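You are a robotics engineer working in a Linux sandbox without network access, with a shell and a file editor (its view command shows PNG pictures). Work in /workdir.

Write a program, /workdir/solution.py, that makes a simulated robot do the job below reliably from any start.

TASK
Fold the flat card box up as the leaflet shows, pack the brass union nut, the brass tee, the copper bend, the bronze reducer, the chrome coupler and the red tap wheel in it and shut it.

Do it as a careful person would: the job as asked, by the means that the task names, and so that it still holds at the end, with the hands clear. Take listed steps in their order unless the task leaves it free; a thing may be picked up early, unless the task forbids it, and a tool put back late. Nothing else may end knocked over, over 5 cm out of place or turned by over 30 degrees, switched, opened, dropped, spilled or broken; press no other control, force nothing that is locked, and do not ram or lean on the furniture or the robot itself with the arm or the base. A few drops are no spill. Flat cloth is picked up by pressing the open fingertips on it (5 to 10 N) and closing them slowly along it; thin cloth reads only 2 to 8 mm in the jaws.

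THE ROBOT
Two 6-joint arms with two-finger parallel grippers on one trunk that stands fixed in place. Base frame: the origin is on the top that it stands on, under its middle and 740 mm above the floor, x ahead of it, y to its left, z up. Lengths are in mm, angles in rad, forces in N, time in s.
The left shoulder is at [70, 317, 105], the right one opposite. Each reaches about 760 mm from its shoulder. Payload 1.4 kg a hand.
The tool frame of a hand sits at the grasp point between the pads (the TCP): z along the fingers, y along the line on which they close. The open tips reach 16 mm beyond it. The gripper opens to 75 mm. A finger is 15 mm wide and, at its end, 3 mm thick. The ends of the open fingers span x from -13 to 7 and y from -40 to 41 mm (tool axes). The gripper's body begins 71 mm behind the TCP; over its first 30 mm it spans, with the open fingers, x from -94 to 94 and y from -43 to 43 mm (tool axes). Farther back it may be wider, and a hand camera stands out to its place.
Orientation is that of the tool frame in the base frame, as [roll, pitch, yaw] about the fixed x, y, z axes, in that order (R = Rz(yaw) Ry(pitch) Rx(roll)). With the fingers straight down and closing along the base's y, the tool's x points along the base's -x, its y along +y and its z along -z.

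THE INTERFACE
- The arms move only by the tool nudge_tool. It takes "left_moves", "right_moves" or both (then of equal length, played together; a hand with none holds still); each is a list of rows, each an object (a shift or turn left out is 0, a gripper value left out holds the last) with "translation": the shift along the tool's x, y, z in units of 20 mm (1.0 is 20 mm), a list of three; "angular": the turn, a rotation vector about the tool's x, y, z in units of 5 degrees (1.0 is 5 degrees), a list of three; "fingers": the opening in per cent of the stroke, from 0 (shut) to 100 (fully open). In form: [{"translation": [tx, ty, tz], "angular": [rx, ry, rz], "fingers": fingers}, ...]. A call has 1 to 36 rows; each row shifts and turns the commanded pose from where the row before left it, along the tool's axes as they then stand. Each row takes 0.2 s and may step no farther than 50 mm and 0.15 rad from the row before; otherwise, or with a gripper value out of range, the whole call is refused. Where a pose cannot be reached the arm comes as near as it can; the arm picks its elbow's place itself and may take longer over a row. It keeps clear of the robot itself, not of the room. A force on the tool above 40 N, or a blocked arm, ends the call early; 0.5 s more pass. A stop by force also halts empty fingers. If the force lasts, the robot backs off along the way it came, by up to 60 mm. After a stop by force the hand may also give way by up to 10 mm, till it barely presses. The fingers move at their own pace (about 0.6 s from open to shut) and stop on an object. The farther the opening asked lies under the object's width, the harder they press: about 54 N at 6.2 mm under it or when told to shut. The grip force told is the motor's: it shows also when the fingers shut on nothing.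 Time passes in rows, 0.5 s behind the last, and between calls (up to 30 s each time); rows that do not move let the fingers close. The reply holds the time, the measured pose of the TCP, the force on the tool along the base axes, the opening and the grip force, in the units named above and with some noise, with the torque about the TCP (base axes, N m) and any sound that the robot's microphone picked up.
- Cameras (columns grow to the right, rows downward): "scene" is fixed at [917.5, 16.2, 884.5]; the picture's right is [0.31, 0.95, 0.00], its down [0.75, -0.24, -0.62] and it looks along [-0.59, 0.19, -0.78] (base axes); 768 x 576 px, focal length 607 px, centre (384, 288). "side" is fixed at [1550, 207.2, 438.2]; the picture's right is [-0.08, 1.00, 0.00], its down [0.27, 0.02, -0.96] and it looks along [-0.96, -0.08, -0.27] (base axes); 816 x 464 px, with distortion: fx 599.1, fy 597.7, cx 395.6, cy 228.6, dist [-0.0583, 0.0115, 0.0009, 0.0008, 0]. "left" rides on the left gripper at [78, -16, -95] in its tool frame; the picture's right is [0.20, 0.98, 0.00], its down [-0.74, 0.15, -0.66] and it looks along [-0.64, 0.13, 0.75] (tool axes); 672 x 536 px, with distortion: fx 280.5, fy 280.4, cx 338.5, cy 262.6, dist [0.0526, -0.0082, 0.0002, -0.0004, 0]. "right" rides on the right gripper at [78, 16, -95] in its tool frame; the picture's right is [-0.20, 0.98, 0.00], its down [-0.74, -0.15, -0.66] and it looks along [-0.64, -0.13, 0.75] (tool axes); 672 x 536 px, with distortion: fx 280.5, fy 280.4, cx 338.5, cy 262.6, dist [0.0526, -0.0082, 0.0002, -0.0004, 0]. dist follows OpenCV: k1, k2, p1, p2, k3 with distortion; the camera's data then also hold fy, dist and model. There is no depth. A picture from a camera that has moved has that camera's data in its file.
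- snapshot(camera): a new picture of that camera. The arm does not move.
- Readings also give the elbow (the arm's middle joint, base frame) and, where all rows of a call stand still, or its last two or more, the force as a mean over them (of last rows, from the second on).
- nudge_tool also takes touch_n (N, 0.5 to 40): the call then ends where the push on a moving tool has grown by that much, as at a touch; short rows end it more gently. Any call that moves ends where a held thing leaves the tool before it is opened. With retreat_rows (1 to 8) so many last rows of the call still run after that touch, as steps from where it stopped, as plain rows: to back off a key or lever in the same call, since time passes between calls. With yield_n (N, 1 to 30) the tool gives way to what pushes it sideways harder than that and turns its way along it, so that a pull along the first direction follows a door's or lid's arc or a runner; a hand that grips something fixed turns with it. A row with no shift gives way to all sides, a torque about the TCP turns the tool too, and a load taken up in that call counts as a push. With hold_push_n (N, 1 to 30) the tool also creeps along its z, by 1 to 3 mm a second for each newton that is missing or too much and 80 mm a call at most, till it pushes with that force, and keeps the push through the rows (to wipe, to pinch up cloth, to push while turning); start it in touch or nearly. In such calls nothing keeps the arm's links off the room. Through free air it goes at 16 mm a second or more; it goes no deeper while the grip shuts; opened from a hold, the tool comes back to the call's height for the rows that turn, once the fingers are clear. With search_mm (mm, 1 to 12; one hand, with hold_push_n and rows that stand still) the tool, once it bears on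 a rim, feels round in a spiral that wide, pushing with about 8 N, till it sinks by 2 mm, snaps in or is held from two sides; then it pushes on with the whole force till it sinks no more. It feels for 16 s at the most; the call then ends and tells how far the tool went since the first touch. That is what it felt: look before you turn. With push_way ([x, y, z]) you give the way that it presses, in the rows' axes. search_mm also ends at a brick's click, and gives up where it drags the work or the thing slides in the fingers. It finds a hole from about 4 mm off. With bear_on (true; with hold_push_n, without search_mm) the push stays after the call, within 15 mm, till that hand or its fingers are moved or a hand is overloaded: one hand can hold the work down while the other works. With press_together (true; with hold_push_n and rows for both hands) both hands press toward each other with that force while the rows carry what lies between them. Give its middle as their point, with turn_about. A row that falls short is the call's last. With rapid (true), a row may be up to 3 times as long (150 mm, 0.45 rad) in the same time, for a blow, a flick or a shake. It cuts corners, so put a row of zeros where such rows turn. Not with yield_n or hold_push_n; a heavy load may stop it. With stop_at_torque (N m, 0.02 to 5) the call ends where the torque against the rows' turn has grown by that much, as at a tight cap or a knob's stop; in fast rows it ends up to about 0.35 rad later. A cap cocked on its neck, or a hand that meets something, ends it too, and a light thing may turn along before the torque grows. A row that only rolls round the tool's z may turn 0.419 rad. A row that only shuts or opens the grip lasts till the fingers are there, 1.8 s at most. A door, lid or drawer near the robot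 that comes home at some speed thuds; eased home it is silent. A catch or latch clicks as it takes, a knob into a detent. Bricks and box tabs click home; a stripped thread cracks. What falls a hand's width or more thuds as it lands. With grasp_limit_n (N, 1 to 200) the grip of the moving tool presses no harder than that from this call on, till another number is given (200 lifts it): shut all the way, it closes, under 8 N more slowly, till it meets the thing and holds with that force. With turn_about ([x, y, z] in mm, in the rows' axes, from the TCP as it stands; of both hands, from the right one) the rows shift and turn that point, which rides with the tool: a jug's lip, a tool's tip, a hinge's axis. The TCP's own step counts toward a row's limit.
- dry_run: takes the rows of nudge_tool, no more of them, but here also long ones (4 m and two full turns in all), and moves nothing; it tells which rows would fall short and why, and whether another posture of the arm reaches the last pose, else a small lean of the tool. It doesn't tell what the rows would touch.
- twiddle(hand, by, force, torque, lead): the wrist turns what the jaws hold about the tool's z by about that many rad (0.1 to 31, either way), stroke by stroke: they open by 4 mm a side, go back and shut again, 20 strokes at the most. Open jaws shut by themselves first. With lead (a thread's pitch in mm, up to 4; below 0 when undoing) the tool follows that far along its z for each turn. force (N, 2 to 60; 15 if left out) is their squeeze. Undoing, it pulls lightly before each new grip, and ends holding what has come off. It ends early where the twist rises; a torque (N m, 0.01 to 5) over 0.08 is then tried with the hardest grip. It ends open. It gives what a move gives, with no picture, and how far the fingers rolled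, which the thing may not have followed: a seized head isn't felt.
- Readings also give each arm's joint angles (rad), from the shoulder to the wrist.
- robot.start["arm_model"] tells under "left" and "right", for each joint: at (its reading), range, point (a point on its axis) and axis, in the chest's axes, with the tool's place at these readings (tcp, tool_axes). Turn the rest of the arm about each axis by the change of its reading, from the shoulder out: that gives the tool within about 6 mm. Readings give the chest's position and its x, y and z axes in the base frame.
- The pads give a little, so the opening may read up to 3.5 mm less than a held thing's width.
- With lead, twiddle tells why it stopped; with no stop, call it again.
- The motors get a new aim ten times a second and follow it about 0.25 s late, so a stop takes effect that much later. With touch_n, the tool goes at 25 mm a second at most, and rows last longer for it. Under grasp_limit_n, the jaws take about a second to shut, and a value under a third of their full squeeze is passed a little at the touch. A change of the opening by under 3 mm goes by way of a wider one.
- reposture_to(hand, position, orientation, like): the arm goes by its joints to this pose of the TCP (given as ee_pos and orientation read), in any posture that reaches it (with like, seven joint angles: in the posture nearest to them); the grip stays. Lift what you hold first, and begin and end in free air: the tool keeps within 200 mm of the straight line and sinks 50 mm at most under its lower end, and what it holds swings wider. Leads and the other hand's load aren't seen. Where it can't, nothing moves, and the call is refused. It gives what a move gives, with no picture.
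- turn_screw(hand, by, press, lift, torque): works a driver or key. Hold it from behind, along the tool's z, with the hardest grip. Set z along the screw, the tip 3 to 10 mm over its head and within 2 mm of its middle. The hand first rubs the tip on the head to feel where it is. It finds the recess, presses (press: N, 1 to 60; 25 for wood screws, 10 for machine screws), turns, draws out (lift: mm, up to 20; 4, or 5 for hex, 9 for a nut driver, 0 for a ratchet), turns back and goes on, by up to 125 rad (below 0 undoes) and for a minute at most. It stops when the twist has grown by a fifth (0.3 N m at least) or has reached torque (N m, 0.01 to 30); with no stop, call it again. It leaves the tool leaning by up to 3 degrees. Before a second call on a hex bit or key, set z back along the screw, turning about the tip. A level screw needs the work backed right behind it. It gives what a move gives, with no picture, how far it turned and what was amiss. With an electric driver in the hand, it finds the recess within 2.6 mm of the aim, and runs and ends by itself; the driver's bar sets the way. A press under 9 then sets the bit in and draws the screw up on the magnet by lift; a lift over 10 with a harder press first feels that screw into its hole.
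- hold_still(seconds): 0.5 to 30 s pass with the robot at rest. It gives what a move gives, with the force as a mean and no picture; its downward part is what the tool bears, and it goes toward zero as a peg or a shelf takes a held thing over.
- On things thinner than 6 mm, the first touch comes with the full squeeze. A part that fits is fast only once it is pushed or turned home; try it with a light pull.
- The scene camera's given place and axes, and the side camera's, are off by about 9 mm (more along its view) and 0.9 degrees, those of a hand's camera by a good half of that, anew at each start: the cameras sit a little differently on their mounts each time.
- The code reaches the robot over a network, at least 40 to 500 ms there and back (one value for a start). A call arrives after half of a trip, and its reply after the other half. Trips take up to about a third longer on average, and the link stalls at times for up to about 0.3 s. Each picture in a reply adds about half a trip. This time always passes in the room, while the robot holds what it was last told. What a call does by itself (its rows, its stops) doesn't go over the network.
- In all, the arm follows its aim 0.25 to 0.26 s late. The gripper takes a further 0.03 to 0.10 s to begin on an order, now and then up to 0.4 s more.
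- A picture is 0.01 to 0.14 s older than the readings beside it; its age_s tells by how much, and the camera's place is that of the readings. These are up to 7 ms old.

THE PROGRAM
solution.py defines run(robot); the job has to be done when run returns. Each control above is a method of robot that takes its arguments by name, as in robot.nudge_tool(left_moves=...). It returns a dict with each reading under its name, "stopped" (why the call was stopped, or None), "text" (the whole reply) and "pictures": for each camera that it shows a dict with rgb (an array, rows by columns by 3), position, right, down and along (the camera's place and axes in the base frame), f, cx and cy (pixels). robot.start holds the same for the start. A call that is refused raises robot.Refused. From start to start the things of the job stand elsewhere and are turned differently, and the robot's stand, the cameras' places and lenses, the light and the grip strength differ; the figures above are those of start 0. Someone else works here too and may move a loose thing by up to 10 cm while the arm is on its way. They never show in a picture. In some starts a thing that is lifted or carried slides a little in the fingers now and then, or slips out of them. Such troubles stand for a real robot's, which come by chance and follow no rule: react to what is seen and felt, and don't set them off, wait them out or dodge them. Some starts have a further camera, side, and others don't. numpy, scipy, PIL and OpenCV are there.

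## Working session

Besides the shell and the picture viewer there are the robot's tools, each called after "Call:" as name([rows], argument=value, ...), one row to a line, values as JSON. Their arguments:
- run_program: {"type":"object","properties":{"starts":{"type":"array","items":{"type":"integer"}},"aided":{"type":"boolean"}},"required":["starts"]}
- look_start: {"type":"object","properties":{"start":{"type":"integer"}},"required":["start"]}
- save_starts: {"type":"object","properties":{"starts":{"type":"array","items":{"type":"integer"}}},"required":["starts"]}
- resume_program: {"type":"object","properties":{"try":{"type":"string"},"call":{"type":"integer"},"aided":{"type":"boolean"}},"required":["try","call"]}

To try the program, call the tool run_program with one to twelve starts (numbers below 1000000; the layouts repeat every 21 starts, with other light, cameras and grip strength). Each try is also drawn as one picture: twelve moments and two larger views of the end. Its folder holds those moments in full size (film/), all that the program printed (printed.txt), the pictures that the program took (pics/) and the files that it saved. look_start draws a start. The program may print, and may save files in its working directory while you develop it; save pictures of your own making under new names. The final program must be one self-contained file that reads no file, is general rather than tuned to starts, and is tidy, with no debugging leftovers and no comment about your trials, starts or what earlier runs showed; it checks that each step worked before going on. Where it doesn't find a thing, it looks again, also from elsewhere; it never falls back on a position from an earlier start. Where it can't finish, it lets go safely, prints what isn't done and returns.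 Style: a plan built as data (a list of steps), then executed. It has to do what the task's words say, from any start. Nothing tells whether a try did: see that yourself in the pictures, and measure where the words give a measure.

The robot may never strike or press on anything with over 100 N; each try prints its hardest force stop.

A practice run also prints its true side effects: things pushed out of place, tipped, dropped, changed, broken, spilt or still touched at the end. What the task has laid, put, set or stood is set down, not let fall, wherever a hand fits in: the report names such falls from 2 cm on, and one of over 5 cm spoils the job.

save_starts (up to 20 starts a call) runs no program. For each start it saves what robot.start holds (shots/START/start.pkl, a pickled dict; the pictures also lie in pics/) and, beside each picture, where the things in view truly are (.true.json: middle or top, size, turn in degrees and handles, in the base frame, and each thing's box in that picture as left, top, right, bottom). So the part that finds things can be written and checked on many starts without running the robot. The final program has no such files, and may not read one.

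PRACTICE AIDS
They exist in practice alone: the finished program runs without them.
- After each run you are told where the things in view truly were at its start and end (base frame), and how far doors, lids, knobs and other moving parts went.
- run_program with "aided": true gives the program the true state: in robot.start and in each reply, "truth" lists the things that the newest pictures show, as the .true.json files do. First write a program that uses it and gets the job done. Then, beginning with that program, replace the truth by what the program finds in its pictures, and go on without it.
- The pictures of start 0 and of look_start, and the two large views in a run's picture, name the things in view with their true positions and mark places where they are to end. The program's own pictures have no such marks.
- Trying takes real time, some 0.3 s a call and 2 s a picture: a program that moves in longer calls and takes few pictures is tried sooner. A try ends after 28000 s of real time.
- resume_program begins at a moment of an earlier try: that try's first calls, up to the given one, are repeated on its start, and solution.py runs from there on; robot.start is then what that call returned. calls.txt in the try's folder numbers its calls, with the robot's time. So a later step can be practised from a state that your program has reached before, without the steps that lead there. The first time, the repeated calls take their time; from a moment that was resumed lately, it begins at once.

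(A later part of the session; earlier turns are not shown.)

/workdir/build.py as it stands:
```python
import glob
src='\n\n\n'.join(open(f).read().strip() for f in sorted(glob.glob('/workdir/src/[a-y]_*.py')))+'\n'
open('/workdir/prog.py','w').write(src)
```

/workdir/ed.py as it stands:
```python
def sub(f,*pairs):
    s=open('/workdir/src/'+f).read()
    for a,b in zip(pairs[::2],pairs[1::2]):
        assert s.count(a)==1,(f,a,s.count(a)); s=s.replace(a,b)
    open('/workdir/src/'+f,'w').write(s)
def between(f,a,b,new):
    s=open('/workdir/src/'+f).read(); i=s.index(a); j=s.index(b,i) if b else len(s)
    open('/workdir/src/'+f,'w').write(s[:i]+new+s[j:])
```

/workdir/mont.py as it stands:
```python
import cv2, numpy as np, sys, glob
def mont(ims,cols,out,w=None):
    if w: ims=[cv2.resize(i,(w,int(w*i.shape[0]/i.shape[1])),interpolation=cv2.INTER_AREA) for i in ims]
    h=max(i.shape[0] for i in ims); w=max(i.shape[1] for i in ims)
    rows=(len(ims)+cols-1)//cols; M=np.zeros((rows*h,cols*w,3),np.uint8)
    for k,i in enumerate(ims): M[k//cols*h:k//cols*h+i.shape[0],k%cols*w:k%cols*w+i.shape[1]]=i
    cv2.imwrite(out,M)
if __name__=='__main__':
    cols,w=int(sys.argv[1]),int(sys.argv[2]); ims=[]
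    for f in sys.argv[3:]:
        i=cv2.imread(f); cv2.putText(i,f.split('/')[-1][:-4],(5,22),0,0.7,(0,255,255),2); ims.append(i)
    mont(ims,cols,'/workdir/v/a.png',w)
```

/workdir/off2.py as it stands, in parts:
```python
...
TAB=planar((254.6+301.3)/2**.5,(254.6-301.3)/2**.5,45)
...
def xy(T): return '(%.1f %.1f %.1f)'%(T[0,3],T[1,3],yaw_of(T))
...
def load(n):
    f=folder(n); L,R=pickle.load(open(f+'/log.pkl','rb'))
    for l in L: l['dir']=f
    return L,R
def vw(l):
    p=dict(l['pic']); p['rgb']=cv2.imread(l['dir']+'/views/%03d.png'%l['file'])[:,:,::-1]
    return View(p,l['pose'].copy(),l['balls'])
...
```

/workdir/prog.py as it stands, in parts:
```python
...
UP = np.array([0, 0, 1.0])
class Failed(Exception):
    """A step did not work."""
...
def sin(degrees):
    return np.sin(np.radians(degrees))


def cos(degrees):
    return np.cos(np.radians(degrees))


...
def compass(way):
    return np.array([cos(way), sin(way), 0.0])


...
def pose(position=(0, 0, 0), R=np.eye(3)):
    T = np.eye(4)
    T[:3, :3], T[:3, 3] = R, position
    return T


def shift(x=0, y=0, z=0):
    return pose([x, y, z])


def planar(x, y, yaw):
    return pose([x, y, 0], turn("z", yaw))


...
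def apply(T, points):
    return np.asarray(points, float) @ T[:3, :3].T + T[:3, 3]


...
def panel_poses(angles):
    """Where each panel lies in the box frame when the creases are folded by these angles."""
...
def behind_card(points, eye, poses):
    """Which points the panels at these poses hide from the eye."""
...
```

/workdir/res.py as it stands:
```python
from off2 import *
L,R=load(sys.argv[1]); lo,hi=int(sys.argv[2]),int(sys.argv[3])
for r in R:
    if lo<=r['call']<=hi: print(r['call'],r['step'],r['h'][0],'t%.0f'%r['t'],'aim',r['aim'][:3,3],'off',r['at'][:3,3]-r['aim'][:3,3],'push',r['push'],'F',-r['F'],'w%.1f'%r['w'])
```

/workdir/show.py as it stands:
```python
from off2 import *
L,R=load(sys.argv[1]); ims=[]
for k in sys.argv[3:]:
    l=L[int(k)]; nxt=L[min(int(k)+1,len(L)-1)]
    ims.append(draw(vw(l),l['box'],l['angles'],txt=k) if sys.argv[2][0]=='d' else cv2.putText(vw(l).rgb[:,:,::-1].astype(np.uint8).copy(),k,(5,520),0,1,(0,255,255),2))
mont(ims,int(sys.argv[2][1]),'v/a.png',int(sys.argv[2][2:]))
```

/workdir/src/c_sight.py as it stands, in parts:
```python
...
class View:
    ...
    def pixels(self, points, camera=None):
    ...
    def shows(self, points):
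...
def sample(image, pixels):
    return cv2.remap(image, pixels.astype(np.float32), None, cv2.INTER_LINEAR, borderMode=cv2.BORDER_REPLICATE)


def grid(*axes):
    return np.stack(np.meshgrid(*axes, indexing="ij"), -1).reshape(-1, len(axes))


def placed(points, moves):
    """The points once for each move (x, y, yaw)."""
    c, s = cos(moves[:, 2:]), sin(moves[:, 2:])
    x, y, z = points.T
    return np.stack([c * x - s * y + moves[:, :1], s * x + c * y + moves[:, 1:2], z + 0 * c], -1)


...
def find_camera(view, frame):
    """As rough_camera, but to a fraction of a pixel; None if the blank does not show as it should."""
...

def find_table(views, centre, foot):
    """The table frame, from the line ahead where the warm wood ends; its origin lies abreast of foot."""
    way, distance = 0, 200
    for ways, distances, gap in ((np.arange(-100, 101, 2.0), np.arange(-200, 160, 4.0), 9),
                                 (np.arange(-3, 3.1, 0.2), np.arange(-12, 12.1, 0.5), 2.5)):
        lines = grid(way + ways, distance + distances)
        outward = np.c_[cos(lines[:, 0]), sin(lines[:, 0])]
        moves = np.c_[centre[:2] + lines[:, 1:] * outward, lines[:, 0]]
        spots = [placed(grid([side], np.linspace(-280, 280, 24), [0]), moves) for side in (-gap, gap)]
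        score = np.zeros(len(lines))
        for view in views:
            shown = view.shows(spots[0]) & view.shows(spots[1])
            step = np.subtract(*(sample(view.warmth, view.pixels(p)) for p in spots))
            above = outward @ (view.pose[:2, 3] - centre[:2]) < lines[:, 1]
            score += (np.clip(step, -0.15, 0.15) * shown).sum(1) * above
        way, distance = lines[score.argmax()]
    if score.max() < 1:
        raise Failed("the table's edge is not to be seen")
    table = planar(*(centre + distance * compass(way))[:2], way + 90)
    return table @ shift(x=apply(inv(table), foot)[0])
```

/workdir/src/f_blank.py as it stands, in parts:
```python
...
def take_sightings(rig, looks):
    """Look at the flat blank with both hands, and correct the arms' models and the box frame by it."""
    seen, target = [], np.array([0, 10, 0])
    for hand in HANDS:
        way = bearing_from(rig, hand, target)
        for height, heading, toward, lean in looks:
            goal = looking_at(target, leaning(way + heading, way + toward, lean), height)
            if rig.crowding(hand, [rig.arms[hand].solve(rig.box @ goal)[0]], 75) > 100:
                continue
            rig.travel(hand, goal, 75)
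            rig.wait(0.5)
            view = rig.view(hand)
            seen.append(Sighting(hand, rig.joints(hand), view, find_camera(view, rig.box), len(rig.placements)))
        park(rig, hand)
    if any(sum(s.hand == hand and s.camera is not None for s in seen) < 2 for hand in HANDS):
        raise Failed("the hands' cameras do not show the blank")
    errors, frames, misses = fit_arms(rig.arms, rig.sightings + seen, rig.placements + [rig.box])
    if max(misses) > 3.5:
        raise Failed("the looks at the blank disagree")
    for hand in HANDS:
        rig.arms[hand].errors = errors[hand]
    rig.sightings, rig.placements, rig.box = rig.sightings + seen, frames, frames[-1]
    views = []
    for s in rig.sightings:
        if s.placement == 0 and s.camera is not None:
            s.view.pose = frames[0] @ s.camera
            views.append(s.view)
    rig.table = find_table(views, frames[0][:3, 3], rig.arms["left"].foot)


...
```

```bash
cd /workdir; python3 res.py 075_start1 252 322 | cut -c1-130; python3 show.py 075_start13 n4480 1 2 3 4 6 7 8 9; cat off2.py | head -40
```

```text
252 12 r t438 aim [-30.1 -84.   89.8] off [0.2 0.3 0.9] push [0. 0. 0.] F [-0.  -0.3  0.5] w42.0
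253 12 r t439 aim [-160.1  -89.9   84.9] off [ 1.  -0.6 -0.9] push [0. 0. 0.] F [-2.4  0.4 -0.5] w42.0
255 13 r t442 aim [ -10.  -149.6  116.8] off [ 0.3 -0.6 -2.5] push [0. 0. 0.] F [ 4.  -2.7  2.1] w44.0
256 13 r t443 aim [ -10.1 -149.6   66.8] off [0.8 0.5 1. ] push [0. 0. 0.] F [ 4.  -2.5  0.3] w44.0
257 13 r t449 aim [-10.1 -49.1  39.5] off [-0.9 -2.1  5.9] push [ -0.   1. -11.] F [ -2.    3.4 -15.4] w44.0
258 13 r t451 aim [-10.1 -49.7  47.8] off [-1.6 -1.1  0.2] push [-0.  1. -2.] F [ 3.  -0.2 -1.4] w44.0
260 13 r t454 aim [-10.1 -49.4  40.7] off [-0.7 -0.5 -1.6] push [ -0.   1. -10.] F [-0.2  1.9 -8.7] w44.0
261 13 r t456 aim [-10.1 -52.3  35.9] off [-1.3  0.2 -0.7] push [ -0.   1. -18.] F [ -0.6   0.5 -20.3] w38.6
263 13 r t461 aim [-10.1 -49.7  47.8] off [-1.1 -1.1 -2.1] push [-0.  1. -2.] F [ 1.3  0.8 -1.3] w44.5
265 13 r t464 aim [-10.1 -49.4  40.7] off [ -0.8  -0.1 -10.6] push [ -0.   1. -10.] F [ 1.6  0.1 -4.2] w44.5
269 13 l t469 aim [-2.  95.5  2.9] off [-5.8  8.4 -4.9] push [  0.   0. -20.] F [  2.3  -1.8 -23.8] w0.0
270 13 r t470 aim [-10.1 -52.3  35.9] off [ -1.4  -3.5 -37.4] push [ -0.   1. -21.] F [ 0.4  0.6 -9.7] w26.9
272 13 r t476 aim [-10.1 -58.   11.3] off [ -1.4   1.5 -12.8] push [ -0.   1. -10.] F [-3.   0.6 -8.4] w25.5
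273 13 r t478 aim [-10.1 -55.9   5.9] off [-0.6  3.7 -2.4] push [-0.  1. -5.] F [ 0.5 -1.2 -1.8] w45.6
274 13 r t479 aim [-10.1 -62.6   5.6] off [-1.6  8.1 -4.8] push [-0.  1. -8.] F [ 1.4 -5.7 -4.5] w33.3
276 13 r t482 aim [-10.1 -52.1   5.9] off [ 0.7 -1.6 -1.6] push [-0.  1. -5.] F [-4.7  4.4 -6.5] w40.6
277 13 r t483 aim [-10.1 -62.6   5.6] off [-0.1  7.1 -2.6] push [-0.  1. -8.] F [ 5.4 -1.6 -5.2] w38.9
279 13 r t486 aim [-10.1 -49.2   5.9] off [ 2.2 -6.2 -2.1] push [-0.  1. -5.] F [-2.2  4.  -6.1] w44.8
280 13 r t488 aim [-10.1 -62.6   5.6] off [ 0.9 -2.9 -4.6] push [-0.  1. -8.] F [ 4.2  1.  -4.7] w37.5
282 13 r t492 aim [ -10.  -149.6  116.8] off [-1.3  1.5 -0.7] push [0. 0. 0.] F [ 2.6 -1.1  0.1] w43.4
283 13 r t494 aim [ -10.1 -149.6   66.8] off [ 1.4 -0.4  0.8] push [0. 0. 0.] F [ 1.3 -0.9 -0.3] w43.4
284 13 r t500 aim [-10.1 -49.1  39.5] off [ 0.6 -4.7  8.8] push [ -0.   1. -11.] F [ -3.5   3.2 -15.4] w43.7
285 13 r t502 aim [-10.1 -49.7  47.8] off [-0.4 -8.8  3.4] push [-0.  1. -2.] F [ 1.7 -0.1 -3.2] w43.7
287 13 r t505 aim [-10.1 -49.4  40.7] off [ 0.3 -6.6  7.8] push [ -0.   1. -10.] F [  1.3   1.2 -12.1] w43.7
288 13 r t507 aim [-10.1 -52.3  35.9] off [  0.2 -16.1   6.3] push [ -0.   1. -18.] F [  0.7   1.7 -23.4] w25.2
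290 13 r t512 aim [-10.1 -49.7  47.8] off [ -0.2   0.2 -18.9] push [-0.  1. -2.] F [1.7 0.6 2.6] w45.1
295 13 l t518 aim [-2.  95.5  2.9] off [-7.7  4.3 -4.7] push [  0.   0. -20.] F [  3.   -1.2 -18.9] w0.0
296 13 r t519 aim [-10.1 -49.4  40.7] off [  0.8  -1.5 -22.6] push [ -0.   1. -10.] F [-2.5  1.  -1.5] w44.0
297 13 r t522 aim [-10.1 -52.3  35.9] off [ -0.1   1.2 -37. ] push [ -0.   1. -21.] F [-1.9 -3.2 -9. ] w39.5
299 13 r t526 aim [-10.1 -58.   11.3] off [  0.4   7.4 -12.7] push [ -0.   1. -10.] F [-4.2 -2.5 -8. ] w39.5
300 13 r t528 aim [-10.1 -48.9   5.9] off [ 0.2 -0.4 -3. ] push [-0.  1. -5.] F [-4.6  2.5 -4.4] w45.6
301 13 r t530 aim [-10.1 -62.6   5.6] off [-0.1  0.6 -4.7] push [-0.  1. -8.] F [ 2.9  0.6 -3.4] w40.6
303 13 r t533 aim [-10.1 -48.3   5.9] off [  0.8 -10.3  -2. ] push [-0.  1. -5.] F [-3.7  4.3 -4.4] w46.5
304 13 r t534 aim [-10.1 -62.6   5.6] off [ 0.8 -4.8 -4.2] push [-0.  1. -8.] F [ 2.5  1.8 -4.3] w36.7
306 13 r t537 aim [-10.1 -50.3   5.9] off [  1.7 -16.2  -1.5] push [-0.  1. -5.] F [-1.7  5.2 -5. ] w42.3
307 13 r t539 aim [-10.1 -62.6   5.6] off [ 0.6 -8.9 -4.1] push [-0.  1. -8.] F [ 2.6  2.3 -5. ] w35.3
309 13 r t543 aim [ -10.  -149.6  116.8] off [-0.5  1.7 -3. ] push [0. 0. 0.] F [ 1.4 -0.9 -0. ] w44.2
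310 13 r t544 aim [ -10.1 -149.6   66.8] off [-0.5  0.1  1.1] push [0. 0. 0.] F [ 4.9 -2.   1.4] w44.2
311 13 r t551 aim [-10.1 -49.1  39.5] off [  1.2 -33.2 -13.1] push [ -0.   1. -11.] F [-0.1  5.4 -5.2] w44.5
312 13 r t552 aim [-10.1 -49.7  47.8] off [  0.6 -15.8  -2.1] push [-0.  1. -2.] F [ 3.1  1.5 -1.8] w44.5
314 13 r t556 aim [-10.1 -49.4  40.7] off [  1.9 -12.7 -12.3] push [ -0.   1. -10.] F [ 1.5  0.5 -1.9] w44.2
315 13 r t557 aim [-10.1 -52.3  35.9] off [  2.1 -16.8 -33.2] push [ -0.   1. -18.] F [ 0.   0.1 -6. ] w23.5
317 13 r t562 aim [-10.1 -58.   11.3] off [  2.8 -14.6 -10.5] push [ -0.   1. -10.] F [ -3.2   3.5 -10.3] w8.4
318 13 r t564 aim [-10.1 -64.4   5.9] off [ 2.2 -8.3 -2.8] push [-0.  1. -5.] F [ 0.5  2.8 -4. ] w14.3
319 13 r t565 aim [-10.1 -62.6   5.6] off [  2.5 -10.1  -3.5] push [-0.  1. -8.] F [ 2.3  1.8 -5.7] w8.7
321 14 r t568 aim [-10.1 -62.6   5.6] off [ 2.6 -7.2 -3.3] push [-0.  1. -8.] F [ 0.8  0.6 -5. ] w17.9
322 14 r t569 aim [-10.1 -65.1  21.9] off [1.2 0.  2.6] push [-0.  1.  0.] F [1.2 1.1 0.8] w17.9
from prog import *
import pickle,time,glob,sys
from mont import mont
from geo import truth
np.set_printoptions(precision=1,suppress=True,linewidth=200)
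TAB=planar((254.6+301.3)/2**.5,(254.6-301.3)/2**.5,45)
NM={'right lid wing':'right wing','left lid wing':'left wing','lid flap':'flap'}
def xy(T): return '(%.1f %.1f %.1f)'%(T[0,3],T[1,3],yaw_of(T))
def folder(n): return sorted(glob.glob('/workdir/runs/'+n+'*'))[0]
def load(n):
    f=folder(n); L,R=pickle.load(open(f+'/log.pkl','rb'))
    for l in L: l['dir']=f
    return L,R
def vw(l):
    p=dict(l['pic']); p['rgb']=cv2.imread(l['dir']+'/views/%03d.png'%l['file'])[:,:,::-1]
    return View(p,l['pose'].copy(),l['balls'])
def J(r,h): return np.array(r[h+'_joint angles'])[JOINTS]
def draw(v,frame,angles,panels=PANELS,txt=''):
    im=v.rgb[:,:,::-1].astype(np.uint8).copy()
    p,a,lv=visible_edges(v,frame,angles,panels)
    if len(p):
        r=v.edge_response(apply(frame,p)[None],a@frame[:3,:3].T,lv,.7)[0]
        for (x,y),q in zip(v.pixels(apply(frame,p)),r): cv2.circle(im,(int(round(x)),int(round(y))),2,(0,255,0) if q>.25 else (255,0,0),-1)
    cv2.putText(im,txt,(5,520),0,1,(0,255,255),2)
    return im
```

View /workdir/v/a.png

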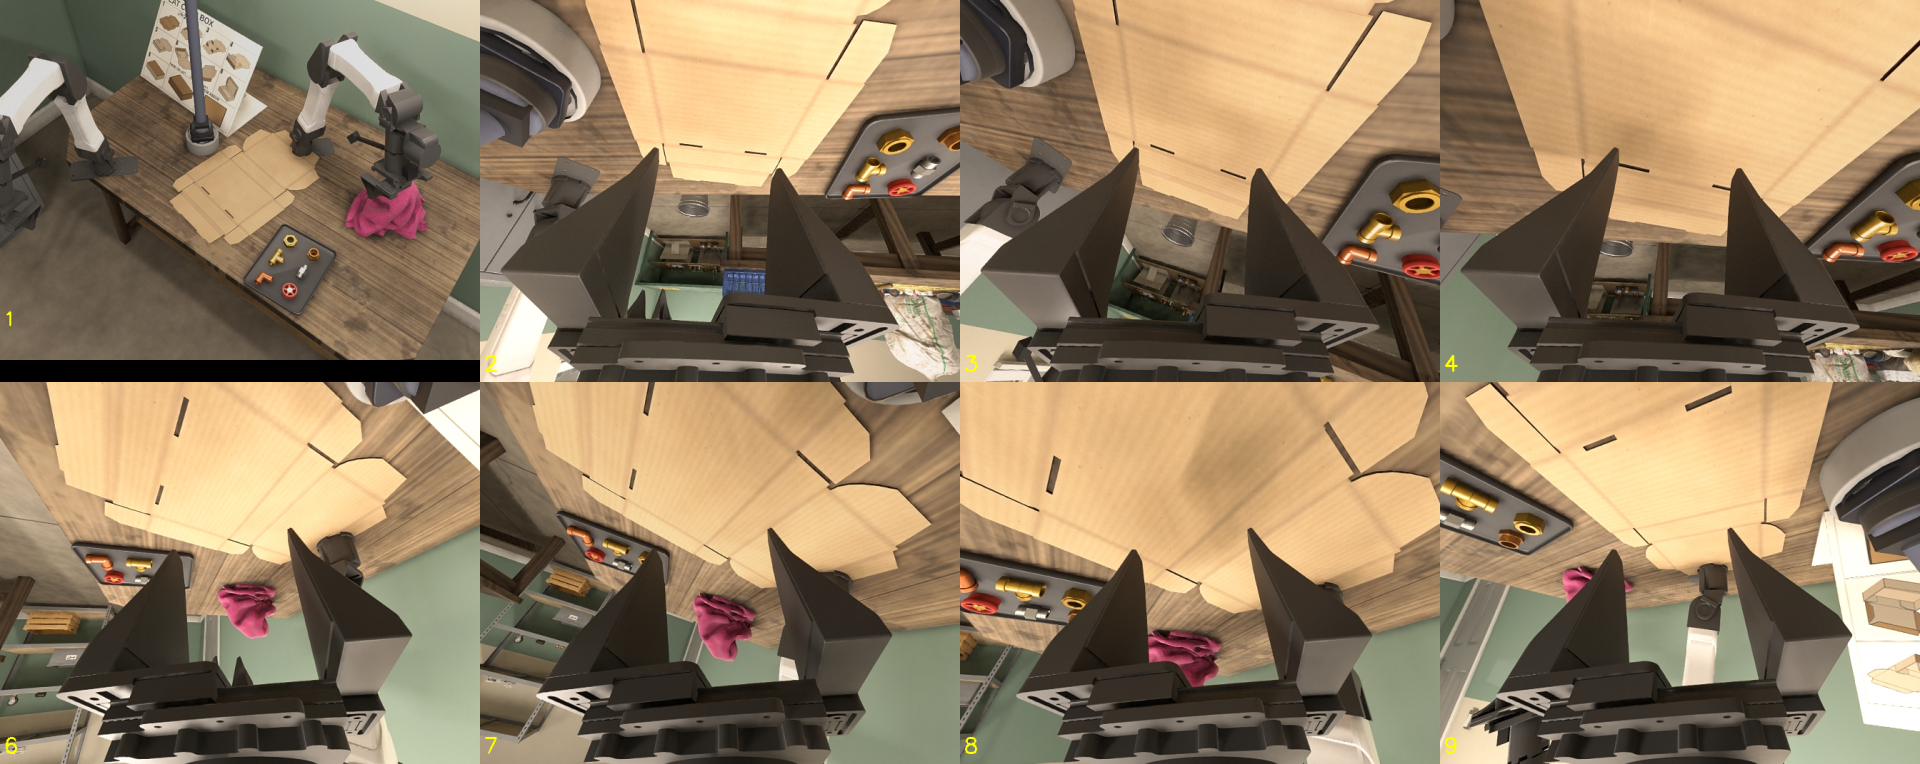

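```bash
cd /workdir; cat > /tmp/e.py <<'E'
import sys; sys.path.insert(0,'/workdir')
from ed import *
between('c_sight.py','def find_table','','''def find_table(views, blank, arms):
    """The table frame, from the edge that the right arm is clamped to, where the warm wood ends.

    Its origin lies abreast of the left arm.
    """
    way, distance, foot, flat = -20, 60, arms["right"].foot, panel_poses({})
    for ways, distances, gap in ((np.arange(-70, 71, 1.0), np.arange(-48, 49, 4.0), 9),
                                 (np.arange(-2, 2.1, 0.1), np.arange(-14, 14.1, 1.0), 2.5)):
        lines = grid(way + ways, distance + distances)
        outward = np.c_[cos(lines[:, 0]), sin(lines[:, 0])]
        moves = np.c_[foot[:2] + lines[:, 1:] * outward, lines[:, 0]]
        spots = [placed(grid([side], np.linspace(100, 750, 28), [0]), moves) for side in (-gap, gap)]
        bare = ~behind_card(apply(inv(blank), spots[0]).reshape(-1, 3), 1000 * UP, flat).reshape(len(lines), -1)
        score = np.zeros(len(lines))
        for view in views:
            shown = view.shows(spots[0]) & view.shows(spots[1]) & bare
            step = np.subtract(*(sample(view.warmth, view.pixels(p)) for p in spots))
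            above = outward @ (view.pose[:2, 3] - foot[:2]) < lines[:, 1]
            score += (np.clip(step, -0.15, 0.15) * shown).sum(1) * above
        way, distance = lines[score.argmax()]
    if score.max() < 1:
        raise Failed("the table's edge is not to be seen")
    table = planar(*(foot + distance * compass(way))[:2], way + 90)
    return table @ shift(x=apply(inv(table), arms["left"].foot)[0])
''')
sub('f_blank.py','find_table(views, frames[0][:3, 3], rig.arms["left"].foot)','find_table(views, frames[0], rig.arms)')
E
python3 /tmp/e.py; python3 build.py; cat > t11.py <<'E'
from off2 import *
import re
for d in sorted(glob.glob('runs/*')):
    try: L,R=pickle.load(open(d+'/log.pkl','rb')); M=pickle.load(open(d+'/marks.pkl','rb'))
    except Exception: continue
    if 0 not in M or 1 not in M: continue
    try: st=pickle.loads(M[1])[0]
    except Exception as e: print(d,e); continue
    for l in L: l['dir']=d
    B=st['placements'][0]; vs=[]
    for l in L:
        if l['step']==0 and l['cam']!='scene':
            v=vw(l); c=find_camera(v,l['box'])
            if c is not None: v.pose=B@c; vs.append(v)
    t=time.time(); T=find_table(vs,B,st['arms']); b=L[0]['truth']['flat card box']; true=B@inv(planar(*b['centre'][:2],b['yaw']))@TAB
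    print(d,len(vs),xy(inv(true)@T),'old',xy(inv(true)@st['table']),'%.1fs'%(time.time()-t))
E
python3 t11.py
```

```text
runs/044_start12 8 (-4.8 -0.0 -0.6) old (-4.8 -0.3 -0.6) 1.9s
runs/045_start12 8 (-5.2 -0.1 -0.5) old (-3.6 -0.7 -0.3) 2.0s
runs/046_start12 8 (-4.1 0.0 -0.5) old (-1.7 -0.7 -0.2) 1.9s
runs/075_start1 8 (10.3 -1.4 -0.3) old (7.9 -0.8 -0.6) 1.9s
runs/075_start13 8 (2.2 -1.4 0.5) old (103.1 480.8 93.4) 2.0s
```

```bash
cd /workdir; ls; wc -l src/*
```

```text
__pycache__
a1.py
boxm.py
build.py
col.py
dev.py
dry.py
e1.py
e2.py
e3.py
ed.py
ex.py
ex_good.py
f1.py
f2.py
f3.py
f4.py
f5.py
f6.py
f7.py
fit0.py
fit1.py
geo.py
mont.py
mot.py
mot2.py
off.py
off2.py
pics
prog.py
res.py
res_at.py
runs
s1.py
s2.py
s3.py
s4.py
s5.py
s6.py
s7.py
s8.py
shots
show.py
showt.py
solution.py
src
start0
sumr.py
t.py
t10.py
t11.py
t2.py
t3.py
t4.py
t5.py
t6.py
t7.py
t8.py
t9.py
v
  273 src/a_core.py
  117 src/b_box.py
  231 src/c_sight.py
   93 src/d_fittings.py
  169 src/e_rig.py
  141 src/f_blank.py
   68 src/g_look.py
  224 src/h_walls.py
  133 src/i_lid.py
  135 src/k_pack.py
  103 src/l_shut.py
   38 src/x_recover.py
   82 src/y_plan.py
 1807 total
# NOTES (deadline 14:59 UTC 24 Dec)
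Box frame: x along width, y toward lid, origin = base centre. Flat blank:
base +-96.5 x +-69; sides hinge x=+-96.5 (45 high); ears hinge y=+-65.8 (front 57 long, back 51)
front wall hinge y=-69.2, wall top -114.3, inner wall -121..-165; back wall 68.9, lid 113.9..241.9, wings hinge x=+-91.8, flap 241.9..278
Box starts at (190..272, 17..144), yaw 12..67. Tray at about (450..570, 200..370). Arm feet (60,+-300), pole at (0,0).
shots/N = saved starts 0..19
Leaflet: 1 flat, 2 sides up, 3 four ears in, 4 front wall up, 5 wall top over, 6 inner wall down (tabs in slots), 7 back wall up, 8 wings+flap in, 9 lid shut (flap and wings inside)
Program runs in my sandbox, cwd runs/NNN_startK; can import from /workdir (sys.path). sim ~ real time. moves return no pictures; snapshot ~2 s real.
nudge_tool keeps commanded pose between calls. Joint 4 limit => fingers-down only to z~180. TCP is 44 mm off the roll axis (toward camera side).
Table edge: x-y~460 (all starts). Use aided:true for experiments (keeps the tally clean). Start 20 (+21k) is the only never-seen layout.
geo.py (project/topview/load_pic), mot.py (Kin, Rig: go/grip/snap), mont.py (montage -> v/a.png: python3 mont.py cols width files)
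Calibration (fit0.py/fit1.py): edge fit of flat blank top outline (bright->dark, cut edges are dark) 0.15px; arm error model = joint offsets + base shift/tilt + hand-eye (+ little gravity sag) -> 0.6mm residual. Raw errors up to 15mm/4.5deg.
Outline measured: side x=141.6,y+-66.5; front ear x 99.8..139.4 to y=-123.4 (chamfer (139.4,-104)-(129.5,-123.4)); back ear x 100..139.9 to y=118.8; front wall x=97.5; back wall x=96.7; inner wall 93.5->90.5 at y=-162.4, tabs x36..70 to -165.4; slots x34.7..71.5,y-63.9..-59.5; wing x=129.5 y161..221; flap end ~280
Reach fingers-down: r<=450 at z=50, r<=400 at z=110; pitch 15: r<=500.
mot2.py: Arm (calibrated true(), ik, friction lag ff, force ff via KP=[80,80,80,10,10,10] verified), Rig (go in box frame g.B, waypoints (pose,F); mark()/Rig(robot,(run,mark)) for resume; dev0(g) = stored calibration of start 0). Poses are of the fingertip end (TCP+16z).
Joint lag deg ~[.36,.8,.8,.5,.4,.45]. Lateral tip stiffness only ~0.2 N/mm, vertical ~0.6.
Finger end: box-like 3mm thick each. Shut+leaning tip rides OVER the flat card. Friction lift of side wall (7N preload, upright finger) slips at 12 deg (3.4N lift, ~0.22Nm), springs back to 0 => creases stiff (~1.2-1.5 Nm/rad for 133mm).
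Table edge (start 0, measured): (x-y)/1.414=301.3. Table frame: u=(x+y)/1.414-254.6, v=301.3-(x-y)/1.414: left base (0,471), right base (-424,47), pole (-255,301), tray ~(325,150)
```

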